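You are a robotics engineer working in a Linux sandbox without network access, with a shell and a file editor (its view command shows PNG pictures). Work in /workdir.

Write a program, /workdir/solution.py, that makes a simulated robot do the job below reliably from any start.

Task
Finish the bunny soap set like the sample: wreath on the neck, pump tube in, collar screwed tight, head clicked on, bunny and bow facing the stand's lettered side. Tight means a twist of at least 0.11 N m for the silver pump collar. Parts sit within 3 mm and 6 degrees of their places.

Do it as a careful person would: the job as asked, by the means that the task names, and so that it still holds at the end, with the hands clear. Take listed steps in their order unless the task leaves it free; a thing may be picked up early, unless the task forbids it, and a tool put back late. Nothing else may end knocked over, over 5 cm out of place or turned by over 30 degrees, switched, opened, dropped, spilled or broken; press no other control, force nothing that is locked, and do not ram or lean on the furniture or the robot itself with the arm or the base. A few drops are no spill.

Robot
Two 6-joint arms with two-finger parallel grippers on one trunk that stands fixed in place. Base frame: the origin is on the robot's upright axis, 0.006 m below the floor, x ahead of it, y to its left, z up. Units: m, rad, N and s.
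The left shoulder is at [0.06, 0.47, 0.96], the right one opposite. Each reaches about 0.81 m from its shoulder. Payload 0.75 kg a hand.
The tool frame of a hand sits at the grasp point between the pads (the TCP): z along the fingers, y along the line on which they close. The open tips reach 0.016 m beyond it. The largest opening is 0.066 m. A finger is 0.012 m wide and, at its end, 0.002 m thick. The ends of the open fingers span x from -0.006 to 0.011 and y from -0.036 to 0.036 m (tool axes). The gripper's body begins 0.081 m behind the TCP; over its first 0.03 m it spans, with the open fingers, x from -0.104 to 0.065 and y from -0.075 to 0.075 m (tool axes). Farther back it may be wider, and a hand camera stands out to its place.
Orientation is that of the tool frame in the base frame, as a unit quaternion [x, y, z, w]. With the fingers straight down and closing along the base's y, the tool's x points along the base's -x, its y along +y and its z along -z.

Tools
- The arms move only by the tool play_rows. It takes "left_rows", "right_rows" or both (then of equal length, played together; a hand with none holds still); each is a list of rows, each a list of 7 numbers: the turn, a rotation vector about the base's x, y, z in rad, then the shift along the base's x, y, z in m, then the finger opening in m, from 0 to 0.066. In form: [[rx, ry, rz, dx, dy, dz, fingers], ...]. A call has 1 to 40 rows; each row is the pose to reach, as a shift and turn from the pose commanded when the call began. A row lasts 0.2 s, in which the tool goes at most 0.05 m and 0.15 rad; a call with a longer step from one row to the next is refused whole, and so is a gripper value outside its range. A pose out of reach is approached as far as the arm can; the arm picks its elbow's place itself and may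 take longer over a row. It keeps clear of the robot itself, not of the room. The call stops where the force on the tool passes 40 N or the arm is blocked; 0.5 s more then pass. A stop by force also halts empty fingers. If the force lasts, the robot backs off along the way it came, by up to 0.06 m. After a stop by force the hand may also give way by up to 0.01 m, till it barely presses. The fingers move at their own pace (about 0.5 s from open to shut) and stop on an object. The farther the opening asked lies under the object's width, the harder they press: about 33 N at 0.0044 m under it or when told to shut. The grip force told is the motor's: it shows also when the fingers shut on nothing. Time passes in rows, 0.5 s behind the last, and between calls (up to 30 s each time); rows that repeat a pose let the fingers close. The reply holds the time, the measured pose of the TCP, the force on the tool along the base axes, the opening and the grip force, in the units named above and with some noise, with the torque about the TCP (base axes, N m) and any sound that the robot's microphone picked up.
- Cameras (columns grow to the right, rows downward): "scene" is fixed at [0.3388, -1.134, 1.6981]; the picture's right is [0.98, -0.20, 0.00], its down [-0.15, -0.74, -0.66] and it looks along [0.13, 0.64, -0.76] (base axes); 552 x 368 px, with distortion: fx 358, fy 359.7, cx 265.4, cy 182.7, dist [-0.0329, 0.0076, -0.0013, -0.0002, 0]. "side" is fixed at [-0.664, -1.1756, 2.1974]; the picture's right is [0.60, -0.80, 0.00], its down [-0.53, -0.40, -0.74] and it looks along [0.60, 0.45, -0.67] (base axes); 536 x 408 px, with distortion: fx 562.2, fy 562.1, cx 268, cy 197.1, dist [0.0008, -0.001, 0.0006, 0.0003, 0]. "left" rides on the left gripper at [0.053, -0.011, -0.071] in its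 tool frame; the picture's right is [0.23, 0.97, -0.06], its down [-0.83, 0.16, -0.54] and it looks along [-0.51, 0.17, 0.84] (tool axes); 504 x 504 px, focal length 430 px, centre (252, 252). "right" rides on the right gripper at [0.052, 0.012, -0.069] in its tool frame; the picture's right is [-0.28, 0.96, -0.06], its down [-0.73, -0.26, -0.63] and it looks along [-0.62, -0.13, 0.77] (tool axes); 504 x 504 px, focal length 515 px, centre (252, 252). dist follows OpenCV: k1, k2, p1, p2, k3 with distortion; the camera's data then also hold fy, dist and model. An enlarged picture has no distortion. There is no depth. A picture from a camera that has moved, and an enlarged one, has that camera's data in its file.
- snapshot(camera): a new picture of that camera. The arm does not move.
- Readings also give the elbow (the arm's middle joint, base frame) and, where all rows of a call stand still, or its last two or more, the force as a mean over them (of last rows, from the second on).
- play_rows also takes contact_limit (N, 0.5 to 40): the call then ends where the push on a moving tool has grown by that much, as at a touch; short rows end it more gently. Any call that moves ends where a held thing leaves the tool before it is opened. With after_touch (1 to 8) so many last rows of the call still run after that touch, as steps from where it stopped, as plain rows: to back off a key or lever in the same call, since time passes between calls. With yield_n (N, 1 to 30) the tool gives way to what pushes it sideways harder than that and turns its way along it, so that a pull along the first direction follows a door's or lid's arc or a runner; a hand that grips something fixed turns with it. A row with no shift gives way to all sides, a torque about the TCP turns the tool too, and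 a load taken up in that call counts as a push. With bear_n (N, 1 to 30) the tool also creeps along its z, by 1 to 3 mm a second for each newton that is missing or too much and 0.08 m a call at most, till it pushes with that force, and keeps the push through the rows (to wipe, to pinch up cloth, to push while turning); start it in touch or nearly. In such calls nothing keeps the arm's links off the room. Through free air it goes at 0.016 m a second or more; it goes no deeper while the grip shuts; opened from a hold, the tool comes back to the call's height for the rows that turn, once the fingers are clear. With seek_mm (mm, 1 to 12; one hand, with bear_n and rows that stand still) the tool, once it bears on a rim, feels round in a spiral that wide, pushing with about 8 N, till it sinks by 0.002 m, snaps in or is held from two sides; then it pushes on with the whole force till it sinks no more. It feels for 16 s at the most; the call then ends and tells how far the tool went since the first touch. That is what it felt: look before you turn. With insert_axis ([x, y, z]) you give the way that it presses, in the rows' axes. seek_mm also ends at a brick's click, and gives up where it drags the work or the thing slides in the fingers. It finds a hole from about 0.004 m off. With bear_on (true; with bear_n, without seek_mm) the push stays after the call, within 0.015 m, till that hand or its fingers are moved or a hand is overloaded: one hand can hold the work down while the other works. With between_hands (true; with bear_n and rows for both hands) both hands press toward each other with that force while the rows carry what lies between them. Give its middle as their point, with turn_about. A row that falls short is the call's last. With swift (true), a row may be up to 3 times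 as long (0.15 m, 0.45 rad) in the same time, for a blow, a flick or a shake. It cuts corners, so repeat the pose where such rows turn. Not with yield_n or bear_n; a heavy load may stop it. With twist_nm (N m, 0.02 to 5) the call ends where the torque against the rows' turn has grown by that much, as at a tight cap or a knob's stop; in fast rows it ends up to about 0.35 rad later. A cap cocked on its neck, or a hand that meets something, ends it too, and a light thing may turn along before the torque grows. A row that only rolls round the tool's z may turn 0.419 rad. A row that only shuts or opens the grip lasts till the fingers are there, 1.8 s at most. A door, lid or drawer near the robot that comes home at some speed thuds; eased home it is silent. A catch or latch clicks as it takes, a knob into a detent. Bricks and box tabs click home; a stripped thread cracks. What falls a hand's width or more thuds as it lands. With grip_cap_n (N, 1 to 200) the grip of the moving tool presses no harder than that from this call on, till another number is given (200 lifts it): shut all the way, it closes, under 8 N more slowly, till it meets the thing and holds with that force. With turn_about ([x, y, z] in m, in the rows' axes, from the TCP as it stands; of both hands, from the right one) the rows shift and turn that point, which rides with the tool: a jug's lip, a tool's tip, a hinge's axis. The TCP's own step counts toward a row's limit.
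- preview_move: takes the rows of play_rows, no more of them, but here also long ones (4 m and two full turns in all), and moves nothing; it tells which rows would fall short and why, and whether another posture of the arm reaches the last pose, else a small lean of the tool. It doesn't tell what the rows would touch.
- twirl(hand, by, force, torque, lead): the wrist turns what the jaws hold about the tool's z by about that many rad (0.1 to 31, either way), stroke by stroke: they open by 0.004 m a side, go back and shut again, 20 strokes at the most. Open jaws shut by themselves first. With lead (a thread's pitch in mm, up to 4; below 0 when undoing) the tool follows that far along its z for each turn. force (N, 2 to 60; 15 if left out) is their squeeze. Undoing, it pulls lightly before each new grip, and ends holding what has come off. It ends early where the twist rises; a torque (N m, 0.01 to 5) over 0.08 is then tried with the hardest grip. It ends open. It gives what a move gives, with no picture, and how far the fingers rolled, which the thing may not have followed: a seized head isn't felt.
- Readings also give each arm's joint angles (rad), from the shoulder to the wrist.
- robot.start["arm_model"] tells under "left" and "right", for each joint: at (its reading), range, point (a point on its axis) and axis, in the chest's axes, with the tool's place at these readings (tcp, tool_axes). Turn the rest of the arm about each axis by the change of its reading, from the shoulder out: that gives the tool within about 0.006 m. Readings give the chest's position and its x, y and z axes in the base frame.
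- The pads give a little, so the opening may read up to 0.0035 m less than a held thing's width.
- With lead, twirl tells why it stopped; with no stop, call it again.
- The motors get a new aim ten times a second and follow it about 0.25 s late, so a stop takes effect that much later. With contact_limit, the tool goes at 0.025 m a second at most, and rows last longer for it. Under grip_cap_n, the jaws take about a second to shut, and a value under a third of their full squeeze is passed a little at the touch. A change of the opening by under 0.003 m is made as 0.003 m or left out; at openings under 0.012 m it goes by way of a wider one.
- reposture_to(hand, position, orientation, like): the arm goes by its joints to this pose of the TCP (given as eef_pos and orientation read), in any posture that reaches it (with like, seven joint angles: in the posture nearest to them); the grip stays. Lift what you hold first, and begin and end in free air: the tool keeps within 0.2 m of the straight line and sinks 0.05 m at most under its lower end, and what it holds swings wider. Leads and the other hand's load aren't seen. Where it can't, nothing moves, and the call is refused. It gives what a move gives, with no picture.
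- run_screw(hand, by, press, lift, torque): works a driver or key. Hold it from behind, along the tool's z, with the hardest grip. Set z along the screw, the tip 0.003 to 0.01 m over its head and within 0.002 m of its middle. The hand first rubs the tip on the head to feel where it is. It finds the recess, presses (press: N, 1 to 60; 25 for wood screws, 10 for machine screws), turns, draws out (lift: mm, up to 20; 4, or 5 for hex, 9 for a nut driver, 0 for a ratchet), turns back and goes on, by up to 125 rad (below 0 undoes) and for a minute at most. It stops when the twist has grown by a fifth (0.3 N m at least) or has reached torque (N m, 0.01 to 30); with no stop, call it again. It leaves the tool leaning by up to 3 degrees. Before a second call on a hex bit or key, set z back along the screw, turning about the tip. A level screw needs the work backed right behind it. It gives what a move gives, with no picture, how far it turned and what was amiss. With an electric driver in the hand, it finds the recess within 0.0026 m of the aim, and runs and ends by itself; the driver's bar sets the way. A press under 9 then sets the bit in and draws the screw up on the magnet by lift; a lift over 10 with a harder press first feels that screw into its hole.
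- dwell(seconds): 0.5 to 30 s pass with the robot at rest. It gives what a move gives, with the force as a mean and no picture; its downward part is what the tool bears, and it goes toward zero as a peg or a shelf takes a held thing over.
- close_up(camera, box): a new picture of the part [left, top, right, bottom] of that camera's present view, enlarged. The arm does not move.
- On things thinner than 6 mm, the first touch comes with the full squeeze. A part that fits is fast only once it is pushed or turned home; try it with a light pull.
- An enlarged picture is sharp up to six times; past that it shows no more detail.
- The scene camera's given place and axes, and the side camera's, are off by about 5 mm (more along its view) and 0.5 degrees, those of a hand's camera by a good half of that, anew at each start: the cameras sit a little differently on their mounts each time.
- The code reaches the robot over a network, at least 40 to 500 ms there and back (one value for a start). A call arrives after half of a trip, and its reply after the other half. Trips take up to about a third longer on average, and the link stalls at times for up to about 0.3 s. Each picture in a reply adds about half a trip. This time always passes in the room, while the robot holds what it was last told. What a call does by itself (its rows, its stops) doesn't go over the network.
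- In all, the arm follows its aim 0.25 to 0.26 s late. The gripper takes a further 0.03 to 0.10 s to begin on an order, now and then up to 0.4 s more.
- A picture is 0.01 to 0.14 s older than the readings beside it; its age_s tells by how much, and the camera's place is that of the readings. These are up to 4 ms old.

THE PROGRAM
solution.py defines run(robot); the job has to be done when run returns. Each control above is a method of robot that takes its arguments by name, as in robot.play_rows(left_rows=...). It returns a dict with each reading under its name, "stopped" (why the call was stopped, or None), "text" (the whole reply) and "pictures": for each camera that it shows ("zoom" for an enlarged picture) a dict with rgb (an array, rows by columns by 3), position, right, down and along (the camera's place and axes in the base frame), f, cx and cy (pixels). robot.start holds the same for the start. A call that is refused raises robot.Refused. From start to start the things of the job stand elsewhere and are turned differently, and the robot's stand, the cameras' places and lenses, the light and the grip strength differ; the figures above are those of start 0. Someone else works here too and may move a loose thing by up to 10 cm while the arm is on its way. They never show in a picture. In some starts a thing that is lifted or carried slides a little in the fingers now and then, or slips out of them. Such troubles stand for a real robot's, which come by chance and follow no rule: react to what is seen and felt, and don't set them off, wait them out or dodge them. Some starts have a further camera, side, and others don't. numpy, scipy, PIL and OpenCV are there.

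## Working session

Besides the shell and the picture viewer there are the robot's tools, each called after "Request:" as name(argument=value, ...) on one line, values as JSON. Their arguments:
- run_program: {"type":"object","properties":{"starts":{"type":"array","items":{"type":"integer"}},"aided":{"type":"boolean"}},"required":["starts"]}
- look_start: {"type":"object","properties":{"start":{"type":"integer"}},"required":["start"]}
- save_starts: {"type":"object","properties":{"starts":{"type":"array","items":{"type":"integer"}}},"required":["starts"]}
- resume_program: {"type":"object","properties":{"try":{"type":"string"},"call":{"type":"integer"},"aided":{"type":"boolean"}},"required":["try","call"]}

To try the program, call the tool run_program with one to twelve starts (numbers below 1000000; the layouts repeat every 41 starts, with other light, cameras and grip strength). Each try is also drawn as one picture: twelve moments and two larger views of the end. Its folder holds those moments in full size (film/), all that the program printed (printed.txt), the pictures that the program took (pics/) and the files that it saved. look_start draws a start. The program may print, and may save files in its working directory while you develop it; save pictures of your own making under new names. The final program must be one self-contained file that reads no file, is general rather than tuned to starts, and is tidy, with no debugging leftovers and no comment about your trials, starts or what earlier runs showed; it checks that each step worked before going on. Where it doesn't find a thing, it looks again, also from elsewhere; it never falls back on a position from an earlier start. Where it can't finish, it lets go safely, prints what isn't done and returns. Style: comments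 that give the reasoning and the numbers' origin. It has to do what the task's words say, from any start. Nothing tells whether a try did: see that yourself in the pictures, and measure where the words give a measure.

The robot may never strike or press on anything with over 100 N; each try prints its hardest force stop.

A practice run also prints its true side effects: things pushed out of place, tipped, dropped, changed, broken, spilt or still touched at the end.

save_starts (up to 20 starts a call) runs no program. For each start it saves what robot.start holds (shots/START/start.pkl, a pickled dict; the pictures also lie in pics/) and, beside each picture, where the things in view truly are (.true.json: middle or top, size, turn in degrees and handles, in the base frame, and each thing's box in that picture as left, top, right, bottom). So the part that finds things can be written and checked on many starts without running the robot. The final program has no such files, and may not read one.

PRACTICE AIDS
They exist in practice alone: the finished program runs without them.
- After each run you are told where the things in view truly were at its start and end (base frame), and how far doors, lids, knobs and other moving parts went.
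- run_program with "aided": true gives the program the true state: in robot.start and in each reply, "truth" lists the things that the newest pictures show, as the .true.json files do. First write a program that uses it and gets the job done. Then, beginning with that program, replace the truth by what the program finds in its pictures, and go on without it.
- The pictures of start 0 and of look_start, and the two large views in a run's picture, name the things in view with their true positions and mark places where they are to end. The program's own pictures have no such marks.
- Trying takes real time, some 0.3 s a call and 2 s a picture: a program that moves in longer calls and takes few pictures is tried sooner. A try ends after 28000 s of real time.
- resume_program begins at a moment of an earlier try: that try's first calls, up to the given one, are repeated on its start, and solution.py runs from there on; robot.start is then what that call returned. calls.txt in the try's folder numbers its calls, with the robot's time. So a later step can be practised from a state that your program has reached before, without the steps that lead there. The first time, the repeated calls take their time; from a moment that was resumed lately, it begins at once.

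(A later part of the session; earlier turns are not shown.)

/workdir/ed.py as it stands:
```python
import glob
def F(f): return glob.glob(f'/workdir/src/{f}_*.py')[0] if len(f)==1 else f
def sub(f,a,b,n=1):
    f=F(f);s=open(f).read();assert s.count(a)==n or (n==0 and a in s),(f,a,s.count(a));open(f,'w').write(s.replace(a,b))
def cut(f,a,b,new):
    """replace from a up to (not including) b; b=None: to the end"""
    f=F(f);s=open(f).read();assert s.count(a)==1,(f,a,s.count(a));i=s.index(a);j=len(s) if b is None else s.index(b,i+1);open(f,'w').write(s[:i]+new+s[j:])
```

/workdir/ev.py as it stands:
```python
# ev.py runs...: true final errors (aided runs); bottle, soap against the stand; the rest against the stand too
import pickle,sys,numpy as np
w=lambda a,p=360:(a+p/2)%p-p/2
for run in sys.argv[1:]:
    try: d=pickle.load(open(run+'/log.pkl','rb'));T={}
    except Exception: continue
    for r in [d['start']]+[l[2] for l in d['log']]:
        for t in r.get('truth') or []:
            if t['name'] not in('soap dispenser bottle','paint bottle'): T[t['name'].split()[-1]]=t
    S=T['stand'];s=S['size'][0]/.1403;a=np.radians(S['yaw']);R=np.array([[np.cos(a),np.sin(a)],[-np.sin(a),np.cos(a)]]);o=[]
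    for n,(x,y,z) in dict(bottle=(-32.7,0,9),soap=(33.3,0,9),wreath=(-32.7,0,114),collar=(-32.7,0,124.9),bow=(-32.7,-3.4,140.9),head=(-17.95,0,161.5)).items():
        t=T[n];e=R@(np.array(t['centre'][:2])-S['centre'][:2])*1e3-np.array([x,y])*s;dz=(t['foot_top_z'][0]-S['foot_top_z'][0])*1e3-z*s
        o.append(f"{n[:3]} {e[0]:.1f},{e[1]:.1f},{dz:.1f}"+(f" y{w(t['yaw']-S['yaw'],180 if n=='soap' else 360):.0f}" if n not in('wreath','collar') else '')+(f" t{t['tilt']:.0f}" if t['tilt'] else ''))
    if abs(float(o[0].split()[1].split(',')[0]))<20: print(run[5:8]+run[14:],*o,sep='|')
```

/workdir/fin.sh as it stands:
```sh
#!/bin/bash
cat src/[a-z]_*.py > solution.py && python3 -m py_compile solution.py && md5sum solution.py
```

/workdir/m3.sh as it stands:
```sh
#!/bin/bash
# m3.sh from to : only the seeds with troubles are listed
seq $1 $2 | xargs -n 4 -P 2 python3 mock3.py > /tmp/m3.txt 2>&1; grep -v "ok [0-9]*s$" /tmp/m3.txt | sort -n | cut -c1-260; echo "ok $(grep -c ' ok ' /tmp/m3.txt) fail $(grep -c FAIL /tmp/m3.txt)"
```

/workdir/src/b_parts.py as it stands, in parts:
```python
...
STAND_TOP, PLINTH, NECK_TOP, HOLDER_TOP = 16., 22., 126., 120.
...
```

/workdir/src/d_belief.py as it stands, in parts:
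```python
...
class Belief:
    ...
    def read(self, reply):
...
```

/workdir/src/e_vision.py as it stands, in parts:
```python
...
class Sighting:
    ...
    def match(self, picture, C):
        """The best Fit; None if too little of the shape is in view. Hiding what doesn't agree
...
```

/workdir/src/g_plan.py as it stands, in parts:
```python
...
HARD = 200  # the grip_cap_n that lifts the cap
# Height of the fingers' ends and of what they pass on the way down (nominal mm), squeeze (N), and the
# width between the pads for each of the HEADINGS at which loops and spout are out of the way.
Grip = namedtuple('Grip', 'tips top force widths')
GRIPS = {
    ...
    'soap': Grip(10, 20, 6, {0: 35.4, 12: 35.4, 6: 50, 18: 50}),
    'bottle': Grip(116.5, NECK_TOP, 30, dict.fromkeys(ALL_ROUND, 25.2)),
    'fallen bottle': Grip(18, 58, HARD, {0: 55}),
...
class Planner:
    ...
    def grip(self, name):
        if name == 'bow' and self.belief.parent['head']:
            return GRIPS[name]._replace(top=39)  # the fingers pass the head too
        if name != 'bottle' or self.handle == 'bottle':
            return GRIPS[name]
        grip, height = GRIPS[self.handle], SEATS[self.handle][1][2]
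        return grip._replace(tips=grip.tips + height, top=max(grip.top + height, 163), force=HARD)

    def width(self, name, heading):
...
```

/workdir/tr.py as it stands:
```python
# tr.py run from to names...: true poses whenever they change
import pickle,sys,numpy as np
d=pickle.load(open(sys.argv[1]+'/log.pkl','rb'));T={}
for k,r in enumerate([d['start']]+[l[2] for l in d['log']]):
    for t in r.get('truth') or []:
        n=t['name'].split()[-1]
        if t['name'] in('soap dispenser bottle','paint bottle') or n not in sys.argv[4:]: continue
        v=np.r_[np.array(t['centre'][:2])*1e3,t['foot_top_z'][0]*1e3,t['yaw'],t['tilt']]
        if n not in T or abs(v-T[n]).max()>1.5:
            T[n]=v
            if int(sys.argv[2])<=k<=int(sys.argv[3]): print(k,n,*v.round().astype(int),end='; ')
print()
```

```bash
cd /workdir; R=runs/058_start223; grep -E "> |seek|relief|DONE|FAILED|^[0-9]+ !|fit fallen" $R/dev.txt | cut -c1-175 | sed 's/(<<run.*>)//' | head -64; python3 tr.py $R 0 999 soap | cut -c1-700;  python3 tr.py $R 0 999 bottle | cut -c1-1200
```

```text
390 > recover (the soap is not to be seen where it should be)
398 seek soap fallen soap [320.8 -82.2 759.6] 27
401 fit fallen soap 0.81 chi 4 1.9d 0.6mm
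401 fit fallen soap 0.84 chi 4 1.8d 1.6mm
402 < relief  = -0.007305
406 fit fallen soap 0.73 chi 11 3.7d 0.3mm
406 fit fallen soap 0.78 chi 17 4.6d 0.6mm
407 < relief  = 0.1554
414 fit fallen soap 0.91 chi 7 2.3d 0.9mm
414 fit fallen soap 0.91 chi 4 2.3d 2.4mm
414 > grasp (right fallen soap right/h0/p0/t165/c0.0)
418 fit fallen soap 0.93 chi 1 0.6d 0.9mm
418 fit fallen soap 0.93 chi 0 0.6d 1.0mm
421 fit fallen soap 0.94 chi 1 0.3d 0.4mm
421 fit fallen soap 0.94 chi 0 0.3d 0.5mm
428 fit fallen soap 0.93 chi 1 0.7d 1.0mm
428 fit fallen soap 0.93 chi 0 1.5d 0.9mm
428 > place (right fallen soap [370. -30.] 11)
432 fit fallen soap 0.91 chi 0 0.3d 0.1mm
432 fit fallen soap 0.91 chi 0 0.8d 0.2mm
435 fit fallen soap 0.92 chi 0 0.2d 0.1mm
435 fit fallen soap 0.92 chi 0 0.7d 0.2mm
438 > release (right None)
441 fit fallen soap 0.92 chi 1 0.8d 0.7mm
441 fit fallen soap 0.92 chi 1 4.6d 0.9mm
447 > grasp (right fallen soap right/h180/p48/t0/c2.8)
453 fit fallen soap 0.67 chi 6 2.1d 1.4mm
453 fit fallen soap 0.70 chi 5 2.4d 2.5mm
456 fit fallen soap 0.58 chi 5 2.0d 0.7mm
456 fit fallen soap 0.68 chi 10 3.2d 2.3mm
467 fit fallen soap 0.74 chi 12 6.2d 2.4mm
467 fit fallen soap 0.74 chi 1 6.4d 2.5mm
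467 > place (right fallen soap [350. 147.] 0)
471 fit fallen soap 0.08 chi 13 1.7d 1.1mm
471 fit fallen soap 0.85 chi 9 13.5d 6.5mm
474 fit fallen soap 0.85 chi 0 0.5d 0.1mm
474 fit fallen soap 0.86 chi 0 0.7d 0.1mm
477 > release (right None)
479 > grasp (left soap left/h90/p-24/t0/c6.8)
495 > place (left soap stand 0)
512 > release (left stand)
515 DONE soap on the stand ('stand', 0.49, -0.028, 0.76, 68.0, 0) ('bottle', 0.487, 0.149, 0.76, 105.0, 0) ('soap', 0.502, 0.0, 0.769, 68.0, 0)
521 > inspect (head  0.2618)
528 > grasp (left bottle left/h0/p0/t90/c0.1)
545 > place (left bottle [340.  10.] 6)
554 > release (left None)
557 > grasp (right bottle right/h180/p-12/t0/c0.4)
576 > place (right bottle stand 0)
577 ! r [466.5 -64.3 971.7] F 1 1 0 T -0.02 o 0.0 21  {'stopped': 'stopped in row 8 (right hand): the held thing left the tool; the commanded pose is now the measured one'}
577 > recover (stopped in row 8 (right hand): the held thing left the tool; the commanded pose is now the measured one)
589 seek bottle bottle [404.9 -47.3 758.7] 71
618 > inspect (bow  0.2618)
627 > inspect (head  0.2618)
637 > grasp (right bottle right/h345/p12/t0/c0.5)
652 > place (right bottle stand 0)
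653 ! r [410.6 -42.1 965.1] F 3 2 1 T 0.01 o 0.0 20  {'stopped': 'stopped in row 2 (right hand): the held thing left the tool; the commanded pose is now the measured one', 'he
653 > recover (stopped in row 2 (right hand): the held thing left the tool; the commanded pose is now the measured one)
654 ! r [410.6 -42.1 965.1] F 2 3 1 T 0.0 o 9.9 0  {'heard': 'thud'}
665 seek bottle None [407.  -46.2 759.7] 71
671 seek bottle None [406.9 -46.2 759.7] 71
678 seek bottle None [406.9 -46.2 759.9] 71
686 seek bottle None [406.9 -46.2 759.9] 71
692 seek bottle None [406.9 -46.2 759.9] 71
698 seek bottle None [406.9 -46.2 759.9] 71
0 soap 325 -76 757 117 90; 37 soap 326 -76 782 117 90; 39 soap 325 -76 795 118 90; 40 soap 370 -24 796 -107 88; 41 soap 372 -24 786 -106 90; 43 soap 371 -26 770 -107 90; 44 soap 368 -26 761 -107 90; 46 soap 370 -23 761 -107 90; 47 soap 371 -22 758 -106 90; 76 soap 370 -25 779 -107 90; 78 soap 370 -24 801 -107 90; 79 soap 351 138 807 -170 8; 80 soap 351 142 783 -170 9; 82 soap 343 134 764 -178 2; 83 soap 349 134 766 -179 1; 85 soap 351 140 771 -179 1; 86 soap 348 138 765 -179 0; 87 soap 348 136 760 -179 1; 104 soap 347 136 790 -180 0; 106 soap 346 136 813 -180 0; 107 soap 500 0 814 68 1; 108 soap 499 -1 800 67 0; 111 soap 502 1 791 68 1; 112 soap 503 1 781 68 0; 116 soap 502 4 777 68 0; 118 s
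0 bottle 487 149 760 105 0; 154 bottle 488 149 785 105 0; 156 bottle 489 148 789 105 0; 157 bottle 341 16 788 91 0; 158 bottle 343 16 789 91 0; 160 bottle 341 16 775 91 0; 161 bottle 340 14 767 91 0; 163 bottle 341 15 760 91 1; 185 bottle 341 17 784 91 0; 187 bottle 408 -41 760 73 0; 261 bottle 409 -40 783 72 1; 263 bottle 224 -68 73 99 157; 264 bottle 492 -160 -7 -56 90; 
```

```bash
cd /workdir; for f in $(grep -l "left the tool" runs/0{28,29,3?,4[0-4],5[1678]}_*/dev.txt); do echo "== ${f:5:13}"; grep -E -B40 "^[0-9]+ ! .*left the tool" $f | grep -E "> grasp|^[0-9]+ [.!] " | grep -E -B1 "left the tool|> grasp" | grep -v "^--" | awk '/> grasp/{g=$5 $6; p=""; next} /left the tool/{print g, p, "=>", $0; g=""; next} {p=$0}' | sed -E "s/\{'stopped': 'stopped in (row [0-9]+).*measured one'/\1/; s/ +/ /g; s/\[[^]]* ([0-9.]+) ?\]/z\1/g; s/\{'grip_cap_n': /cap/" | cut -c1-170; done; sed -n '/> grasp (left bottle/,$p' runs/057_start205/dev.txt | grep -E "> |^[0-9]+ [!.]" | sed -n '14,30p' | cut -c1-120
```

```text
== 028_start52/d
bottleleft/h285/p0/t105/c0.0) 85 . l z892.3 F 1 0 3 T -0.04 o 23.1 31 cap30} => 86 ! l z922. F -2 1 -1 T 0.05 o 0.0 26 row 5}
== 029_start53/d
bottleleft/h195/p-12/t0/c1.9) 486 . l z924.1 F 1 0 0 T 0.0 o 20.0 31 cap200} => 487 ! l z960.8 F 5 -6 2 T 0.01 o 0.0 25 row 5}
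== 032_start88/d
 554 . l z981.3 F -7 10 -5 T -0.03 o 21.3 31 => 555 ! l z977.8 F 5 -4 2 T -0.01 o 0.0 25 row 36}
== 035_start126/
bowright/h180/p-24/t0/c17.3) 312 . r z1090.9 F 1 5 3 T -0.08 o 26.7 7 => 313 ! r z951.6 F -2 -5 -2 T 0.07 o 0.0 26 row 5, 'heard': 'thud, thud'}
== 035_start129/
 896 ! l z917.4 F -2 0 1 T 0.0 o 20.8 15 row 6, 'stops so far': '3, the hardest at 51 N'}
 899 ! l z849.1 F -3 1 0 T -0.04 o 20.2 13 row 13, 'heard': 'crash, thud', 'stops so far': '4, the hardest at 51 N'}
== 036_start130/
soapleft/h180/p-36/t0/c5.6) 481 . l z843.9 F -10 7 0 T 0.06 o 35.3 4 => 482 ! l z826.1 F -4 2 -1 T 0.05 o 5.8 0 row 2}
== 036_start135/
bottleleft/h240/p0/t195/c0.0) 140 . l z942.9 F 0 -1 -4 T 0.03 o 22.9 32 => 141 ! l z947.7 F 0 1 0 T 0.0 o 0.0 24 row 4, 'heard': 'crash, thud'}
== 040_start175/
bottleleft/h345/p0/t345/c0.0) 87 . l z891.7 F -1 0 2 T -0.01 o 23.2 31 cap30} => 88 ! l z916.6 F -3 2 -2 T -0.05 o 0.0 26 row 4}
 87 . l z891.7 F -1 0 2 T -0.01 o 23.2 31 cap30} => 89 ! r z1057.6 F 2 0 2 T -0.01 o 66.0 0 row 1}
 562 . l z954.9 F 1 -1 -6 T 0.02 o 20.0 31 => 563 ! l z959.3 F 2 -2 1 T 0.03 o 0.0 22 row 5}
== 042_start21/d
bottleleft/h105/p0/t300/c0.0) 108 . l z902.3 F 1 0 -5 T 0.02 o 23.8 32 => 110 ! l z913.4 F 2 0 1 T -0.02 o 0.0 26 row 2}
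== 044_start62/d
 514 . l z952.3 F 0 1 -4 T 0.08 o 21.7 0 => 516 ! l z957.2 F 1 -1 0 T 0.03 o 0.0 25 row 1, 'heard': 'thud'}
== 051_start103/
soapright/h180/p24/t0/c6.5) 519 . r z812.8 F 0 0 -4 T 0.1 o 33.3 4 => 521 ! r z919.1 F 0 0 0 T 0.01 o 10.9 0 row 4}
== 051_start205/
bottleleft/h120/p-12/t330/c0.2) 115 . l z906.3 F 2 -2 -5 T -0.02 o 22.7 32 => 117 ! l z918.1 F -3 3 0 T 0.03 o 0.0 23 row 2}
 196 . l z910.5 F 6 -5 6 T -0.04 o 22.4 31 => 197 ! l z907.2 F 0 0 -1 T 0.0 o 0.0 26 row 1, 'heard': 'thud, thud'}
== 057_start205/
bottleleft/h165/p-12/t60/c0.2) 135 . l z887.7 F 1 0 0 T -0.02 o 23.1 32 cap30} => 136 ! l z913.4 F -2 2 0 T -0.05 o 0.0 26 row 4}
bottleleft/h165/p-12/t60/c0.2) 175 . l z907.4 F 2 -2 -4 T -0.01 o 23.8 0 => 177 ! l z911.9 F -3 2 -1 T -0.02 o 0.0 26 row 1}
== 057_start215/
wreathleft/h210/p-12/t210/c2.4) 63 . l z918.1 F 0 0 -4 T -0.08 o 55.9 6 => 64 ! l z919.6 F 1 1 0 T 0.01 o 30.6 0 row 31, 'heard': 'thud'}
== 057_start223/
soapright/h0/p0/t120/c0.4) 409 . r z831.7 F 1 0 -5 T -0.04 o 33.3 5 => 410 ! r z831.1 F -1 -2 1 T 0.01 o 13.9 0 row 20}
== 058_start223/
 575 . r z952.2 F 2 4 -4 T -0.01 o 20.1 28 => 577 ! r z971.7 F 1 1 0 T -0.02 o 0.0 21 row 8}
 651 . r z951.5 F 0 1 -5 T -0.02 o 20.4 28 => 653 ! r z965.1 F 3 2 1 T 0.01 o 0.0 20 row 2, 'heard': 'thud, thud, thud'}
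135 . l [535.1 136.8 887.7] F 1 0 0 T -0.02 o 23.1 32 {'grip_cap_n': 30} 
136 ! l [536.  136.1 913.4] F -2 2 0 T -0.05 o 0.0 26  {'stopped': 'stopped in row 4 (left hand): the held thing left th
136 > recover (stopped in row 4 (left hand): the held thing left the tool; the commanded pose is now the measured one)
137 . l [536.  136.1 913.4] F 2 -2 2 T 0.01 o 10.1 0  
138 . l [536.9 135.  982.2] F -10 7 -4 T -0.01 o 10.1 0  
139 . l [ 322.   363.1 1058.6] F 1 0 -4 T -0.04 o 10.1 0  
140 . l [ 325.5  362.8 1056.1] F 5 -3 2 T 0.01 o 10.1 0  
141 . l [ 439.9  151.1 1061.2] F -4 5 -1 T 0.13 o 10.1 0  
142 . l [ 439.4  151.4 1065.5] F -3 6 -2 T -0.14 o 10.1 0  
143 . l [ 439.2  151.4 1065.3] F -1 1 0 T 0.08 o 66.1 0  
148 . l [439.4  43.3 949.7] F -5 6 0 T 0.12 o 66.1 0  
149 . l [441.6  40.5 949.8] F -2 2 2 T 0.16 o 66.1 0  
151 . l [461.3 148.8 998.6] F -4 4 0 T 0.12 o 66.1 0  
152 . l [ 461.4  143.9 1001. ] F -5 5 -1 T -0.01 o 66.1 0  
155 . l [ 326.1  362.  1059.3] F -4 1 -2 T -0.06 o 66.1 0  
156 . l [ 326.   362.4 1057.2] F 5 -2 3 T 0.01 o 66.1 0  
157 . r [ 317.4 -138.9  952.4] F -4 -6 -1 T -0.01 o 65.5 0  
```

```bash
cd /workdir; cat > gf.py <<'E'
import sys,re,numpy as np
from collections import Counter
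N=Counter()
for d in sys.argv[1:]:
    try: L=open(d+'/dev.txt').read().splitlines()
    except: continue
    held=None;rows=[]
    for l in L:
        m=re.match(r'\d+ > grasp \((\w+) (.+?) \w+/(h\S+)/t',l)
        if m: held=m[2];h=m[1][0];rows=[];on=False
        if held and 'grip_cap_n' in l: on=True;rows=[];continue
        m=re.match(r'(\d+) [.!] (\w) .* o (\S+) (\d+)',l)
        if held and on and m and m[2]==h and 'left the' not in l: rows.append((int(m[1]),float(m[3]),int(m[4])))
        if held and ('> release' in l or '> recover' in l):
            if len(rows)>1:
                r=np.array(rows);N[held]+=len(r)
                if r[:,2].min()<.5*r[:,2].max() or np.ptp(r[:,1])>1.2: k=r[:,2].argmin();print(d[5:],held,l.split()[2],r[max(k-1,0):k+2].tolist(),'o',r[0,1],r[-1,1])
            held=None
print(N)
E
python3 gf.py runs/0{28,29,30,32,33,36,39,4[0-4],5[1678]}_* | cut -c1-170
```

```text
029_start58 wreath release [[44.0, 59.6, 8.0], [47.0, 59.6, 8.0]] o 59.6 58.1
036_start135 wreath release [[73.0, 54.3, 0.0], [75.0, 53.8, 6.0]] o 54.3 53.8
040_start181 wreath release [[65.0, 59.7, 7.0], [67.0, 59.7, 7.0]] o 59.7 58.5
040_start181 wreath release [[97.0, 59.4, 5.0], [100.0, 59.4, 4.0], [103.0, 59.4, 5.0]] o 59.7 58.8
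044_start62 wreath release [[64.0, 54.7, 0.0], [66.0, 54.3, 6.0]] o 54.7 54.3
056_start205 wreath release [[87.0, 54.6, 5.0], [88.0, 54.6, 4.0], [89.0, 54.6, 5.0]] o 54.6 54.2
Counter({'bottle': 1976, 'head': 1933, 'collar': 1902, 'tube': 1783, 'bow': 1569, 'wreath': 1417, 'soap': 1229, 'fallen soap': 18})
```

```bash
cd /workdir; cat > /tmp/e.py <<'E'
from ed import *
sub('g',"'bottle': Grip(116.5, NECK_TOP, 30,","'bottle': Grip(113.5, NECK_TOP, 15,")
sub('g','''        return grip._replace(tips=grip.tips + height, top=max(grip.top + height, 163), force=HARD)
''','''        tips = -2 if self.handle == 'head' else grip.tips  # all of the head lies between the pads
        return grip._replace(tips=tips + height, top=max(grip.top + height, 163))
''')
sub('g',"at which loops and spout are out of the way.\n","at which loops and spout are out of the way. The\n# squeeze is modest, since hard fingers flick away what slips from them.\n")
E
PYTHONPATH=. python3 /tmp/e.py; sed -n 10,26p src/g_plan.py | cut -c1-130; export OMP_NUM_THREADS=1; ./m3.sh 1000 1011 2>&1 | tail -30 | cut -c1-220; ./b.sh y3.py
```

```text
HARD = 200  # the grip_cap_n that lifts the cap

# Height of the fingers' ends and of what they pass on the way down (nominal mm), squeeze (N), and the
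# width between the pads for each of the HEADINGS at which loops and spout are out of the way. The
# squeeze is modest, since hard fingers flick away what slips from them.
Grip = namedtuple('Grip', 'tips top force widths')
GRIPS = {
    'wreath': Grip(1, 12, 8, dict.fromkeys(ALL_ROUND, 58.4)),
    'tube': Grip(5, 37, 12, dict.fromkeys(ALL_ROUND, 14.8)),
    'collar': Grip(5, 16, 15, dict.fromkeys(ALL_ROUND, 33.3)),
    'bow': Grip(2, 14, 8, {6: 23, 18: 23, 0: 29.3, 12: 29.3}),
    'head': Grip(5, 18, 15, dict.fromkeys((23, 0, 1, 11, 12, 13), 22)),
    'soap': Grip(10, 20, 6, {0: 35.4, 12: 35.4, 6: 50, 18: 50}),
    'bottle': Grip(113.5, NECK_TOP, 15, dict.fromkeys(ALL_ROUND, 25.2)),
    'fallen bottle': Grip(18, 58, HARD, {0: 55}),
    'fallen soap': Grip(11, 36, 6, {0: 50, 12: 50}),
}
1001 L2 ok 42s x311 | collar:out of right arm's reach@_g>glide x2;
1009 L10 ok 26s x328 | SW-bend_wrist x1;
1011 L12 ok 42s x385 | soap:out of right arm's reach@_g>glide x1;
ok 12 fail 0
```

Request:
run_program(starts=[205,223,175,135,62,21,88,130], aided=true)

```text
start 205: the program ran to its end; ended at 964 s after 611 calls; force stops 0; side effects: none; picture: runs/059_start205/film.png
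truly, at the start (base frame, m): marble soap stand middle [0.512, 0.01, 0.773], turned -104.0 degrees; small bunny bottle middle [0.54, 0.134, 0.824], turned 108.0 degrees; paper rose wreath middle [0.468, 0.151, 0.771], turned -148.0 degrees; white pump tube middle [0.507, 0.276, 0.842], turned 143.0 degrees; purple satin bow middle [0.383, -0.092, 0.771], turned -163.0 degrees; oval guest soap middle [0.418, -0.035, 0.775], turned 36.0 degrees; silver pump collar middle [0.402, 0.157, 0.773], turned -159.0 degrees; silver pump head middle [0.346, -0.249, 0.774], turned 128.0 degrees; sample soap set middle [0.464, -0.21, 0.859], turned -97.0 degrees; tall pump holder middle [0.507, 0.276, 0.821], turned -107.0 degrees; sealed sequin box middle [0.632, 0.303, 0.781], turned -96.0 degrees; black plastic tray middle [0.632, 0.303, 0.771], turned -96.0 degrees; scalloped paper plate middle [0.704, 0.127, 0.811], turned -70.0 degrees; wrapped napkin pack middle [0.735, 0.137, 0.812], turned -69.0 degrees; flat paintbrush middle [0.647, -0.218, 0.769], turned 27.0 degrees; paint bottle cap middle [0.733, 0.408, 0.999], turned -12.0 degrees
truly, at the end (base frame, m): marble soap stand middle [0.513, 0.01, 0.773], turned -104.0 degrees; small bunny bottle middle [0.52, 0.04, 0.833], turned -104.0 degrees; paper rose wreath middle [0.52, 0.04, 0.876], turned -55.0 degrees; white pump tube middle [0.519, 0.041, 0.856], turned -165.0 degrees; purple satin bow middle [0.516, 0.041, 0.902], turned -104.0 degrees; oval guest soap middle [0.504, -0.02, 0.783], turned 76.0 degrees; silver pump collar middle [0.52, 0.04, 0.889], turned 4.0 degrees; silver pump head middle [0.516, 0.027, 0.924], turned -106.0 degrees; sample soap set middle [0.464, -0.21, 0.859], turned -97.0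 degrees; tall pump holder middle [0.507, 0.276, 0.821], turned -107.0 degrees; flat paintbrush middle [0.647, -0.218, 0.769], turned 27.0 degrees; scalloped paper plate middle [0.704, 0.127, 0.811], turned -70.0 degrees; glitter jar lid middle [0.602, 0.531, 0.874], turned -45.0 degrees; wrapped napkin pack middle [0.735, 0.137, 0.812], turned -69.0 degrees; glitter jar middle [0.602, 0.531, 0.821], turned -45.0 degrees; gel pen cap middle [0.765, 0.083, 0.771], turned 89.0 degrees
The soap set is finished.

start 223: the program ran to its end; ended at 951 s after 568 calls; force stops 0; side effects: none; picture: runs/059_start223/film.png
truly, at the start (base frame, m): marble soap stand middle [0.49, -0.028, 0.768], turned 68.0 degrees; small bunny bottle middle [0.488, 0.149, 0.82], turned 108.0 degrees; paper rose wreath middle [0.371, 0.173, 0.765], turned 76.0 degrees; white pump tube middle [0.43, 0.327, 0.838], turned 84.0 degrees; purple satin bow middle [0.377, -0.092, 0.766], turned 71.0 degrees; oval guest soap middle [0.334, -0.263, 0.77], turned 34.0 degrees; silver pump collar middle [0.349, -0.168, 0.768], turned -147.0 degrees; silver pump head middle [0.365, -0.02, 0.769], turned -112.0 degrees; tall pump holder middle [0.43, 0.327, 0.817], turned -72.0 degrees; sample soap set middle [0.453, -0.201, 0.856], turned -102.0 degrees; sealed sequin box middle [0.582, 0.306, 0.776], turned -119.0 degrees; scalloped paper plate middle [0.671, 0.128, 0.809], turned -71.0 degrees; black plastic tray middle [0.582, 0.306, 0.766], turned -119.0 degrees; wrapped napkin pack middle [0.702, 0.137, 0.809], turned -70.0 degrees; glitter jar lid middle [0.522, 0.491, 0.883], turned -103.0 degrees
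truly, at the end (base frame, m): marble soap stand middle [0.49, -0.028, 0.768], turned 68.0 degrees; small bunny bottle middle [0.478, -0.057, 0.829], turned 68.0 degrees; paper rose wreath middle [0.479, -0.056, 0.873], turned 85.0 degrees; white pump tube middle [0.478, -0.057, 0.852], turned 29.0 degrees; purple satin bow middle [0.481, -0.058, 0.9], turned 65.0 degrees; oval guest soap middle [0.502, 0.0, 0.778], turned -113.0 degrees; silver pump collar middle [0.478, -0.057, 0.886], turned -164.0 degrees; silver pump head middle [0.483, -0.044, 0.922], turned 68.0 degrees; sample soap set middle [0.453, -0.201, 0.856], turned -102.0 degrees; scalloped paper plate middle [0.671, 0.128, 0.809], turned -71.0 degrees; tall pump holder middle [0.43, 0.327, 0.817], turned -72.0 degrees; wrapped napkin pack middle [0.702, 0.137, 0.809], turned -70.0 degrees; sealed sequin box middle [0.582, 0.306, 0.776], turned -119.0 degrees; black plastic tray middle [0.582, 0.306, 0.766], turned -119.0 degrees; gel pen cap middle [0.734, 0.082, 0.765], turned 88.0 degrees; flat paintbrush middle [0.678, -0.194, 0.764], turned -16.0 degrees
The soap set is finished.

start 175: the program ran to its end; ended at 920 s after 603 calls; force stops 0; side effects: none; picture: runs/059_start175/film.png
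truly, at the start (base frame, m): marble soap stand middle [0.456, -0.111, 0.775], turned 7.0 degrees; small bunny bottle middle [0.446, 0.202, 0.827], turned 81.0 degrees; paper rose wreath middle [0.421, 0.12, 0.773], turned -97.0 degrees; white pump tube middle [0.536, 0.114, 0.844], turned -21.0 degrees; purple satin bow middle [0.508, -0.011, 0.774], turned 3.0 degrees; oval guest soap middle [0.409, -0.235, 0.777], turned 100.0 degrees; silver pump collar middle [0.414, 0.046, 0.775], turned -107.0 degrees; silver pump head middle [0.466, 0.064, 0.776], turned 173.0 degrees; tall pump holder middle [0.563, 0.116, 0.824], turned -105.0 degrees; sample soap set middle [0.49, -0.258, 0.862], turned -99.0 degrees; glitter jar lid middle [0.599, 0.385, 0.889], turned -96.0 degrees; glitter jar middle [0.599, 0.385, 0.83], turned -96.0 degrees; scalloped paper plate middle [0.713, 0.067, 0.816], turned -73.0 degrees
truly, at the end (base frame, m): marble soap stand middle [0.456, -0.111, 0.775], turned 7.0 degrees; small bunny bottle middle [0.424, -0.114, 0.835], turned 7.0 degrees; paper rose wreath middle [0.424, -0.115, 0.879], turned 63.0 degrees; white pump tube middle [0.424, -0.115, 0.858], turned -108.0 degrees; purple satin bow middle [0.425, -0.117, 0.905], turned 7.0 degrees; oval guest soap middle [0.486, -0.107, 0.785], turned -174.0 degrees; silver pump collar middle [0.424, -0.114, 0.892], turned 90.0 degrees; silver pump head middle [0.438, -0.113, 0.927], turned 6.0 degrees; sample soap set middle [0.49, -0.258, 0.862], turned -99.0 degrees; glitter jar lid middle [0.599, 0.385, 0.889], turned -96.0 degrees; glitter jar middle [0.599, 0.385, 0.83], turned -96.0 degrees; paint bottle cap middle [0.718, 0.369, 1.001], turned -23.0 degrees; paint bottle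 middle [0.718, 0.369, 0.956], turned -23.0 degrees; tall pump holder middle [0.563, 0.116, 0.824], turned -105.0 degrees; paint bottle cap middle [0.718, 0.369, 0.866], turned -32.0 degrees; flat paintbrush middle [0.685, -0.32, 0.771], turned 20.0 degrees
The soap set is finished.

start 135: the program ran to its end; ended at 983 s after 615 calls; force stops 0; side effects: none; picture: runs/059_start135/film.png
truly, at the start (base frame, m): marble soap stand middle [0.488, 0.07, 0.772], turned -111.0 degrees; small bunny bottle middle [0.411, 0.329, 0.823], turned -57.0 degrees; paper rose wreath middle [0.358, 0.097, 0.769], turned 180.0 degrees; white pump tube middle [0.44, 0.221, 0.841], turned -71.0 degrees; purple satin bow middle [0.316, -0.148, 0.77], turned -162.0 degrees; oval guest soap middle [0.39, 0.003, 0.773], turned -36.0 degrees; silver pump collar middle [0.338, 0.181, 0.772], turned -63.0 degrees; silver pump head middle [0.327, 0.013, 0.772], turned 58.0 degrees; tall pump holder middle [0.44, 0.221, 0.82], turned -87.0 degrees; sample soap set middle [0.413, -0.145, 0.858], turned -104.0 degrees; glitter jar lid middle [0.464, 0.555, 0.886], turned -78.0 degrees; scalloped paper plate middle [0.643, 0.203, 0.812], turned -68.0 degrees; wrapped napkin pack middle [0.67, 0.212, 0.81], turned -67.0 degrees; sealed sequin box middle [0.589, 0.416, 0.78], turned -53.0 degrees; glitter jar middle [0.464, 0.555, 0.827], turned -78.0 degrees; black plastic tray middle [0.589, 0.416, 0.77], turned -53.0 degrees
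truly, at the end (base frame, m): marble soap stand middle [0.488, 0.07, 0.772], turned -111.0 degrees; small bunny bottle middle [0.5, 0.1, 0.832], turned -112.0 degrees; paper rose wreath middle [0.5, 0.1, 0.875], turned 151.0 degrees; white pump tube middle [0.499, 0.1, 0.855], turned 98.0 degrees; purple satin bow middle [0.496, 0.101, 0.902], turned -111.0 degrees; oval guest soap middle [0.477, 0.042, 0.782], turned 69.0 degrees; silver pump collar middle [0.5, 0.1, 0.888], turned -92.0 degrees; silver pump head middle [0.494, 0.088, 0.923], turned -111.0 degrees; tall pump holder middle [0.44, 0.221, 0.82], turned -87.0 degrees; scalloped paper plate middle [0.643, 0.203, 0.812], turned -68.0 degrees; wrapped napkin pack middle [0.67, 0.212, 0.81], turned -67.0 degrees; sample soap set middle [0.413, -0.145, 0.858], turned -104.0 degrees; gel pen cap middle [0.705, 0.16, 0.769], turned 91.0 degrees; sealed sequin box middle [0.589, 0.416, 0.78], turned -53.0 degrees; black plastic tray middle [0.589, 0.416, 0.77], turned -53.0 degrees; flat paintbrush middle [0.594, -0.09, 0.768], turned -13.0 degrees
The soap set is finished.

start 62: the program ran to its end; ended at 832 s after 583 calls; force stops 1, the hardest at 40 N; side effects: none; picture: runs/059_start62/film.png
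truly, at the start (base frame, m): marble soap stand middle [0.503, 0.038, 0.763], turned -98.0 degrees; small bunny bottle middle [0.51, 0.181, 0.816], turned -98.0 degrees; paper rose wreath middle [0.385, -0.021, 0.761], turned 17.0 degrees; white pump tube middle [0.452, 0.283, 0.834], turned 73.0 degrees; purple satin bow middle [0.378, 0.097, 0.762], turned 69.0 degrees; oval guest soap middle [0.37, -0.231, 0.765], turned -24.0 degrees; silver pump collar middle [0.356, 0.035, 0.763], turned 163.0 degrees; silver pump head middle [0.378, -0.148, 0.764], turned 38.0 degrees; tall pump holder middle [0.452, 0.283, 0.813], turned -108.0 degrees; sealed sequin box middle [0.558, 0.369, 0.77], turned -67.0 degrees; black plastic tray middle [0.558, 0.369, 0.761], turned -67.0 degrees; sample soap set middle [0.474, -0.181, 0.852], turned -98.0 degrees; scalloped paper plate middle [0.687, 0.14, 0.803], turned -72.0 degrees; paint bottle cap middle [0.702, 0.457, 0.854], turned -37.0 degrees; wrapped napkin pack middle [0.716, 0.148, 0.802], turned -71.0 degrees; paint bottle middle [0.702, 0.457, 0.809], turned -37.0 degrees
truly, at the end (base frame, m): marble soap stand middle [0.503, 0.038, 0.763], turned -98.0 degrees; small bunny bottle middle [0.506, 0.069, 0.825], turned -98.0 degrees; paper rose wreath middle [0.507, 0.069, 0.869], turned 93.0 degrees; white pump tube middle [0.506, 0.068, 0.848], turned -46.0 degrees; purple satin bow middle [0.504, 0.069, 0.896], turned -97.0 degrees; oval guest soap middle [0.498, 0.007, 0.774], turned 82.0 degrees; silver pump collar middle [0.506, 0.069, 0.882], turned 162.0 degrees; silver pump head middle [0.504, 0.054, 0.918], turned -99.0 degrees; sample soap set middle [0.474, -0.181, 0.852], turned -98.0 degrees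; tall pump holder middle [0.452, 0.283, 0.813], turned -108.0 degrees; glitter jar lid middle [0.553, 0.538, 0.879], turned -73.0 degrees; scalloped paper plate middle [0.687, 0.14, 0.803], turned -72.0 degrees; sealed sequin box middle [0.558, 0.369, 0.77], turned -67.0 degrees; black plastic tray middle [0.558, 0.369, 0.761], turned -67.0 degrees; glitter jar middle [0.553, 0.538, 0.819], turned -73.0 degrees; wrapped napkin pack middle [0.716, 0.148, 0.802], turned -71.0 degrees
truly, parts that move: white craft case lid turns from 0 (shut) to 105 (open) degrees: -0 at the start, -0 to -0 on the way, -0 at the end
bottle within both hands' reach: stopped in row 1 (left hand): the force on the tool passed its limit at 40 N (the readings are from after the stop); the commanded pose is now the measured one
The soap set is finished.

start 21: the program ran to its end; ended at 992 s after 602 calls; force stops 0; side effects: none; picture: runs/059_start21/film.png
truly, at the start (base frame, m): marble soap stand middle [0.503, 0.038, 0.763], turned -98.0 degrees; small bunny bottle middle [0.51, 0.181, 0.816], turned -98.0 degrees; paper rose wreath middle [0.385, -0.021, 0.761], turned 17.0 degrees; white pump tube middle [0.452, 0.283, 0.834], turned 73.0 degrees; purple satin bow middle [0.378, 0.097, 0.762], turned 69.0 degrees; oval guest soap middle [0.37, -0.231, 0.765], turned -24.0 degrees; silver pump collar middle [0.356, 0.035, 0.763], turned 163.0 degrees; silver pump head middle [0.378, -0.148, 0.764], turned 38.0 degrees; sample soap set middle [0.474, -0.181, 0.852], turned -98.0 degrees; tall pump holder middle [0.452, 0.283, 0.813], turned -108.0 degrees; sealed sequin box middle [0.558, 0.369, 0.77], turned -67.0 degrees; black plastic tray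 middle [0.558, 0.369, 0.761], turned -67.0 degrees
truly, at the end (base frame, m): marble soap stand middle [0.503, 0.038, 0.763], turned -98.0 degrees; small bunny bottle middle [0.507, 0.069, 0.825], turned -99.0 degrees; paper rose wreath middle [0.508, 0.069, 0.869], turned 104.0 degrees; white pump tube middle [0.508, 0.069, 0.848], turned 88.0 degrees; purple satin bow middle [0.505, 0.069, 0.896], turned -99.0 degrees; oval guest soap middle [0.499, 0.006, 0.774], turned 81.0 degrees; silver pump collar middle [0.507, 0.069, 0.882], turned 100.0 degrees; silver pump head middle [0.505, 0.055, 0.918], turned -99.0 degrees; tall pump holder middle [0.452, 0.283, 0.813], turned -108.0 degrees; scalloped paper plate middle [0.687, 0.14, 0.803], turned -72.0 degrees; sealed sequin box middle [0.558, 0.369, 0.77], turned -67.0 degrees; black plastic tray middle [0.558, 0.369, 0.761], turned -67.0 degrees; sample soap set middle [0.474, -0.181, 0.852], turned -98.0 degrees; wrapped napkin pack middle [0.716, 0.148, 0.802], turned -71.0 degrees; gel pen cap middle [0.749, 0.097, 0.761], turned 87.0 degrees; glitter jar lid middle [0.553, 0.538, 0.879], turned -73.0 degrees
truly, parts that move: white craft case lid turns from 0 (shut) to 105 (open) degrees: -0 at the start, -0 to -0 on the way, -0 at the end
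The soap set is finished.

start 88: the program ran to its end; ended at 1101 s after 647 calls; force stops 0; side effects: none; picture: runs/059_start88/film.png
truly, at the start (base frame, m): marble soap stand middle [0.5, 0.062, 0.769], turned -80.0 degrees; small bunny bottle middle [0.405, 0.314, 0.824], turned -57.0 degrees; paper rose wreath middle [0.376, 0.058, 0.767], turned 175.0 degrees; white pump tube middle [0.477, 0.224, 0.843], turned -69.0 degrees; purple satin bow middle [0.369, 0.141, 0.768], turned 0.0 degrees; oval guest soap middle [0.383, -0.02, 0.771], turned 59.0 degrees; silver pump collar middle [0.416, -0.202, 0.769], turned -165.0 degrees; silver pump head middle [0.357, -0.115, 0.77], turned -133.0 degrees; sample soap set middle [0.496, -0.154, 0.862], turned -89.0 degrees; tall pump holder middle [0.477, 0.224, 0.821], turned -99.0 degrees; glitter jar lid middle [0.476, 0.505, 0.871], turned -49.0 degrees; scalloped paper plate middle [0.663, 0.209, 0.812], turned -64.0 degrees; sealed sequin box middle [0.587, 0.364, 0.777], turned -76.0 degrees; flat paintbrush middle [0.702, -0.091, 0.766], turned -13.0 degrees
truly, at the end (base frame, m): marble soap stand middle [0.501, 0.062, 0.769], turned -79.0 degrees; small bunny bottle middle [0.495, 0.094, 0.833], turned -79.0 degrees; paper rose wreath middle [0.494, 0.095, 0.88], turned -148.0 degrees; white pump tube middle [0.495, 0.094, 0.858], turned 157.0 degrees; purple satin bow middle [0.492, 0.094, 0.908], turned -81.0 degrees; oval guest soap middle [0.507, 0.03, 0.78], turned 101.0 degrees; silver pump collar middle [0.495, 0.094, 0.893], turned 49.0 degrees; silver pump head middle [0.498, 0.08, 0.931], turned -78.0 degrees; sample soap set middle [0.496, -0.154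, 0.862], turned -89.0 degrees; tall pump holder middle [0.477, 0.224, 0.821], turned -99.0 degrees; glitter jar middle [0.476, 0.505, 0.818], turned -49.0 degrees; paint bottle cap middle [0.626, 0.51, 0.995], turned -6.0 degrees; scalloped paper plate middle [0.663, 0.209, 0.812], turned -64.0 degrees; paint bottle middle [0.626, 0.51, 0.95], turned -6.0 degrees; flat paintbrush middle [0.702, -0.091, 0.766], turned -13.0 degrees; wrapped napkin pack middle [0.69, 0.221, 0.811], turned -63.0 degrees
collar on: the collar is not to be seen where it should be
The soap set is finished.

start 130: the program ran to its end; ended at 1240 s after 802 calls; force stops 0; side effects: none; picture: runs/059_start130/film.png
truly, at the start (base frame, m): marble soap stand middle [0.514, 0.055, 0.777], turned -95.0 degrees; small bunny bottle middle [0.477, 0.178, 0.832], turned -68.0 degrees; paper rose wreath middle [0.361, 0.125, 0.774], turned -169.0 degrees; white pump tube middle [0.383, 0.324, 0.851], turned 117.0 degrees; purple satin bow middle [0.392, -0.025, 0.775], turned 170.0 degrees; oval guest soap middle [0.407, -0.228, 0.779], turned 31.0 degrees; silver pump collar middle [0.418, -0.077, 0.777], turned -3.0 degrees; silver pump head middle [0.414, 0.085, 0.778], turned -172.0 degrees; tall pump holder middle [0.383, 0.324, 0.829], turned -100.0 degrees; sample soap set middle [0.535, -0.175, 0.87], turned -87.0 degrees; sealed sequin box middle [0.559, 0.362, 0.785], turned -87.0 degrees; black plastic tray middle [0.559, 0.362, 0.775], turned -87.0 degrees
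truly, at the end (base frame, m): marble soap stand middle [0.514, 0.055, 0.777], turned -94.0 degrees; small bunny bottle middle [0.518, 0.087, 0.841], turned -93.0 degrees; paper rose wreath middle [0.517, 0.088, 0.888], turned 130.0 degrees; white pump tube middle [0.518, 0.087, 0.866], turned 141.0 degrees; purple satin bow middle [0.515, 0.086, 0.917], turned -90.0 degrees; oval guest soap middle [0.513, 0.021, 0.788], turned 86.0 degrees; silver pump collar middle [0.518, 0.087, 0.902], turned 97.0 degrees; silver pump head middle [0.517, 0.072, 0.941], turned -93.0 degrees; tall pump holder middle [0.383, 0.324, 0.829], turned -100.0 degrees; sealed sequin box middle [0.559, 0.362, 0.785], turned -87.0 degrees; scalloped paper plate middle [0.684, 0.181, 0.815], turned -63.0 degrees; black plastic tray middle [0.559, 0.362, 0.775], turned -87.0 degrees; wrapped napkin pack middle [0.711, 0.193, 0.815], turned -62.0 degrees; marble paperweight middle [0.738, 0.228, 0.792], turned -87.0 degrees; sample soap set middle [0.535, -0.175, 0.87], turned -87.0 degrees; gel pen cap middle [0.751, 0.143, 0.774], turned 96.0 degrees
bottle within both hands' reach: stopped in row 1 (left hand): the held thing left the tool; the commanded pose is now the measured one
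bow on: the bow is not to be seen where it should be
bow on: the bow sits 0.8 mm and 7 degrees off
soap on the stand: stopped in row 4 (right hand): the held thing left the tool; the commanded pose is now the measured one
The soap set is finished.
```

```bash
cd /workdir; python3 ev.py runs/059_* | cut -c1-250; grep -E -B14 -A3 "passed its limit" runs/059_start62/dev.txt | grep -v "step\|wreath" | cut -c1-110 | head -22; grep -E "> (grasp|place) \(left bottle" runs/059_start62/dev.txt | head -4;  python3 tr.py runs/059_start62 80 190 bottle | cut -c1-700; grep -h "error (bottle)" runs/059_*/dev.txt | awk '{print $6,$7}' | uniq | tr -d '()' | awk '{printf "%.1f/%.1f ",$1,$2}'
```

```text
059130|bot 0.9,1.8,0.9 y1|soa 0.3,1.4,0.9 y0|wre -0.0,0.7,-0.4|col 0.9,1.8,-0.4|bow 2.1,2.3,-0.6 y4|hea 1.0,1.8,0.5 y1
059135|bot -1.5,0.5,0.5 y-1|soa -1.2,-0.2,0.5 y0|wre -1.5,0.5,-1.3|col -1.5,0.5,-0.5|bow -1.0,-0.4,-1.6 y0|hea -2.1,-0.8,-0.9 y0 t1
059175|bot -1.4,0.9,0.5 y0|soa -1.1,0.3,0.5 y-1|wre -1.5,-0.1,-0.3|col -1.4,0.9,-0.5|bow -0.7,1.0,-0.6 y0|hea -1.2,0.2,-0.9 y-1
059205|bot -0.3,-0.5,0.6 y0|soa 0.2,-1.5,0.6 y0|wre -0.3,-0.5,-0.4|col -0.3,-0.5,-0.6|bow -0.3,-1.4,-0.6 y0|hea -0.5,-1.2,0.2 y-2
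05921|bot -0.0,-0.4,0.4 y-1|soa 0.4,0.5,0.4 y-1|wre -0.2,0.6,0.1|col -0.0,-0.4,-0.3|bow 0.3,0.9,0.4 y-1|hea 0.0,-0.4,0.8 y-1
059223|bot -0.2,0.3,0.4 y0|soa -1.3,-0.6,0.4 y-1|wre 1.1,-0.3,-0.9|col -0.2,0.3,-1.3|bow 0.0,0.4,-1.6 y-3|hea -0.3,0.5,-1.2 y0 t1
05962|bot 0.1,-1.3,0.4 y0|soa -0.4,-0.6,0.4 y0|wre -0.0,-0.4,0.1|col 0.1,-1.3,-0.3|bow 0.4,-0.1,0.4 y1|hea 1.2,-1.2,-0.2 y-1 t1
05988|bot 0.1,0.2,0.0 y0|soa -0.7,-0.2,0.0 y0|wre -1.1,-0.6,-0.8|col 0.1,0.2,-0.6|bow -0.5,0.7,-0.6 y-2|hea -0.3,0.5,-1.2 y1 t2
117 fit bottle 0.63 chi 3 0.3d 0.8mm
117 fit bottle 0.62 chi 4 0.3d 1.5mm
118 . l [392.5 159.2 888.7] F 2 -2 1 T -0.03 o 23.9 12  
118 trim 3.2 1 2.3 q3 1.57
119 . l [393.2 157.8 884.7] F 0 0 0 T -0.03 o 23.9 13  
120 . l [393.7 157.3 884.4] F 0 -1 1 T -0.04 o 23.9 12  
121 . l [393.3 157.6 883.5] F 3 -2 5 T -0.06 o 23.9 13  
121 < sink ([399.5 159.8 886.4]) = -8.719e-05
121 < sink ([399.5 159.8 886.4]) = -8.719e-05
121 > release (left None)
122 ! l [394.7 158.8 884.1] F -1 2 -2 T -0.02 o 31.2 0  {'stopped': 'stopped in row 1 (left hand): the force o
122 > recover (stopped in row 1 (left hand): the force on the tool passed its limit at 40 N (the readings are 
123 ! l [ 397.1  156.4 1056. ] F -6 6 -3 T 0.04 o 31.2 0  {'stops so far': '1, the hardest at 40 N'}
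124 ! l [ 323.2  353.2 1055.9] F -5 2 -3 T 0.06 o 31.2 0  {'stops so far': '1, the hardest at 40 N'}
125 ! l [ 322.3  357.6 1046.8] F 5 -1 3 T -0.04 o 31.2 0  {'stops so far': '1, the hardest at 40 N'}
93 > grasp (left bottle left/h105/p0/t0/c0.0)
110 > place (left bottle [400. 160.] 0)
512 > grasp (left bottle left/h195/p-24/t0/c0.7)
527 > place (left bottle stand 0)
109 bottle 509 181 778 -99 0; 111 bottle 509 181 783 -99 0; 112 bottle 396 160 786 -99 1; 115 bottle 396 161 772 -99 1; 116 bottle 396 163 763 -98 1; 118 bottle 395 163 760 -99 1; 119 bottle 396 161 756 -99 1; 
1.2/0.1 1.2/1.2 0.7/1.0 1.6/0.6 1.1/0.9 1.4/1.0 0.6/1.6 1.4/0.7 1.6/1.6 1.3/0.4 1.0/1.1 1.3/1.2 0.8/1.1 0.8/1.4 0.8/1.0 0.5/0.7 1.2/0.5 1.3/0.4 1.1/0.5 0.7/0.8 1.5/0.6 0.3/0.5 0.6/0.3 0.1/0.3 
```

```bash
cd /workdir; PYTHONPATH=. python3 -c "
from ed import *
sub('g','Grip(113.5,','Grip(116.5,')"; ./fin.sh; awk 'length>120' solution.py; python3 -m pyflakes solution.py 2>&1 | head -3; python3 - <<'E'
import re,ast
s=open('/workdir/solution.py').read();t=ast.parse(s)
names={n.name for n in ast.walk(t) if isinstance(n,(ast.FunctionDef,ast.ClassDef))}|{n.id for n in ast.walk(t) if isinstance(n,ast.Name)}|{n.attr for n in ast.walk(t) if isinstance(n,ast.Attribute) and isinstance(n.ctx,ast.Store)}|{a.asname or a.name for n in ast.walk(t) if isinstance(n,(ast.Import,ast.ImportFrom)) for a in n.names}
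print([n for n in names if len(re.findall(r'\b'+n+r'\b',s))==1 and n not in dir(__builtins__)])
E
sed -n 1,45p solution.py; grep -n -i "truth\|open(\|pickle\|\brun[s ]\|start [0-9]" solution.py | head
```

```text
112438b4231b541dae171060a7a11ef1  solution.py
python3.13: No module named pyflakes
['__getitem__']
"""Finishes the bunny soap set.

The hand cameras find each part by its outline and go on measuring it while it is taken and put on.
Wreath, tube and collar go on the bottle; one hand holds the belly while the other screws the collar
tight. The bow's ring has to go on before the head is clicked on. Last, soap and bottle go into the
stand's recesses, as in the sample. Each step is checked, and tried again if it did not work.
"""

import contextlib
import itertools
from collections import namedtuple
from functools import lru_cache

import cv2
import numpy as np
from scipy.interpolate import PchipInterpolator
from scipy.linalg import block_diag
from scipy.spatial import ConvexHull, KDTree
from scipy.spatial.transform import Rotation

MM = 1e-3
DEG = np.pi / 180
UP = np.array([0., 0., 1.])
inv, norm = np.linalg.inv, np.linalg.norm


# ----------------------------------------------------------------------------------------------
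# Poses (4 x 4 matrices)
# ----------------------------------------------------------------------------------------------

def rot(vector):
    return cv2.Rodrigues(np.array(vector, float))[0]


def rotvec(R):
    axis = np.array([R[2, 1] - R[1, 2], R[0, 2] - R[2, 0], R[1, 0] - R[0, 1]]) / 2
    sin, cos = norm(axis), (R[0, 0] + R[1, 1] + R[2, 2] - 1) / 2
    if sin < 1e-6:
        return axis if cos > 0 else cv2.Rodrigues(np.array(R[:3, :3]))[0].ravel()
    return axis * np.arctan2(sin, cos) / sin


def pose(at=(0, 0, 0), turn=(0, 0, 0)):
    """`turn` is a rotation vector or a matrix."""
    T = np.eye(4)
206:            run = np.r_[0, np.cumsum(norm(np.diff(flat[order], axis=0), axis=1) + 1e-12)]
2306:            raise Trouble('the collar does not run down its thread')
```

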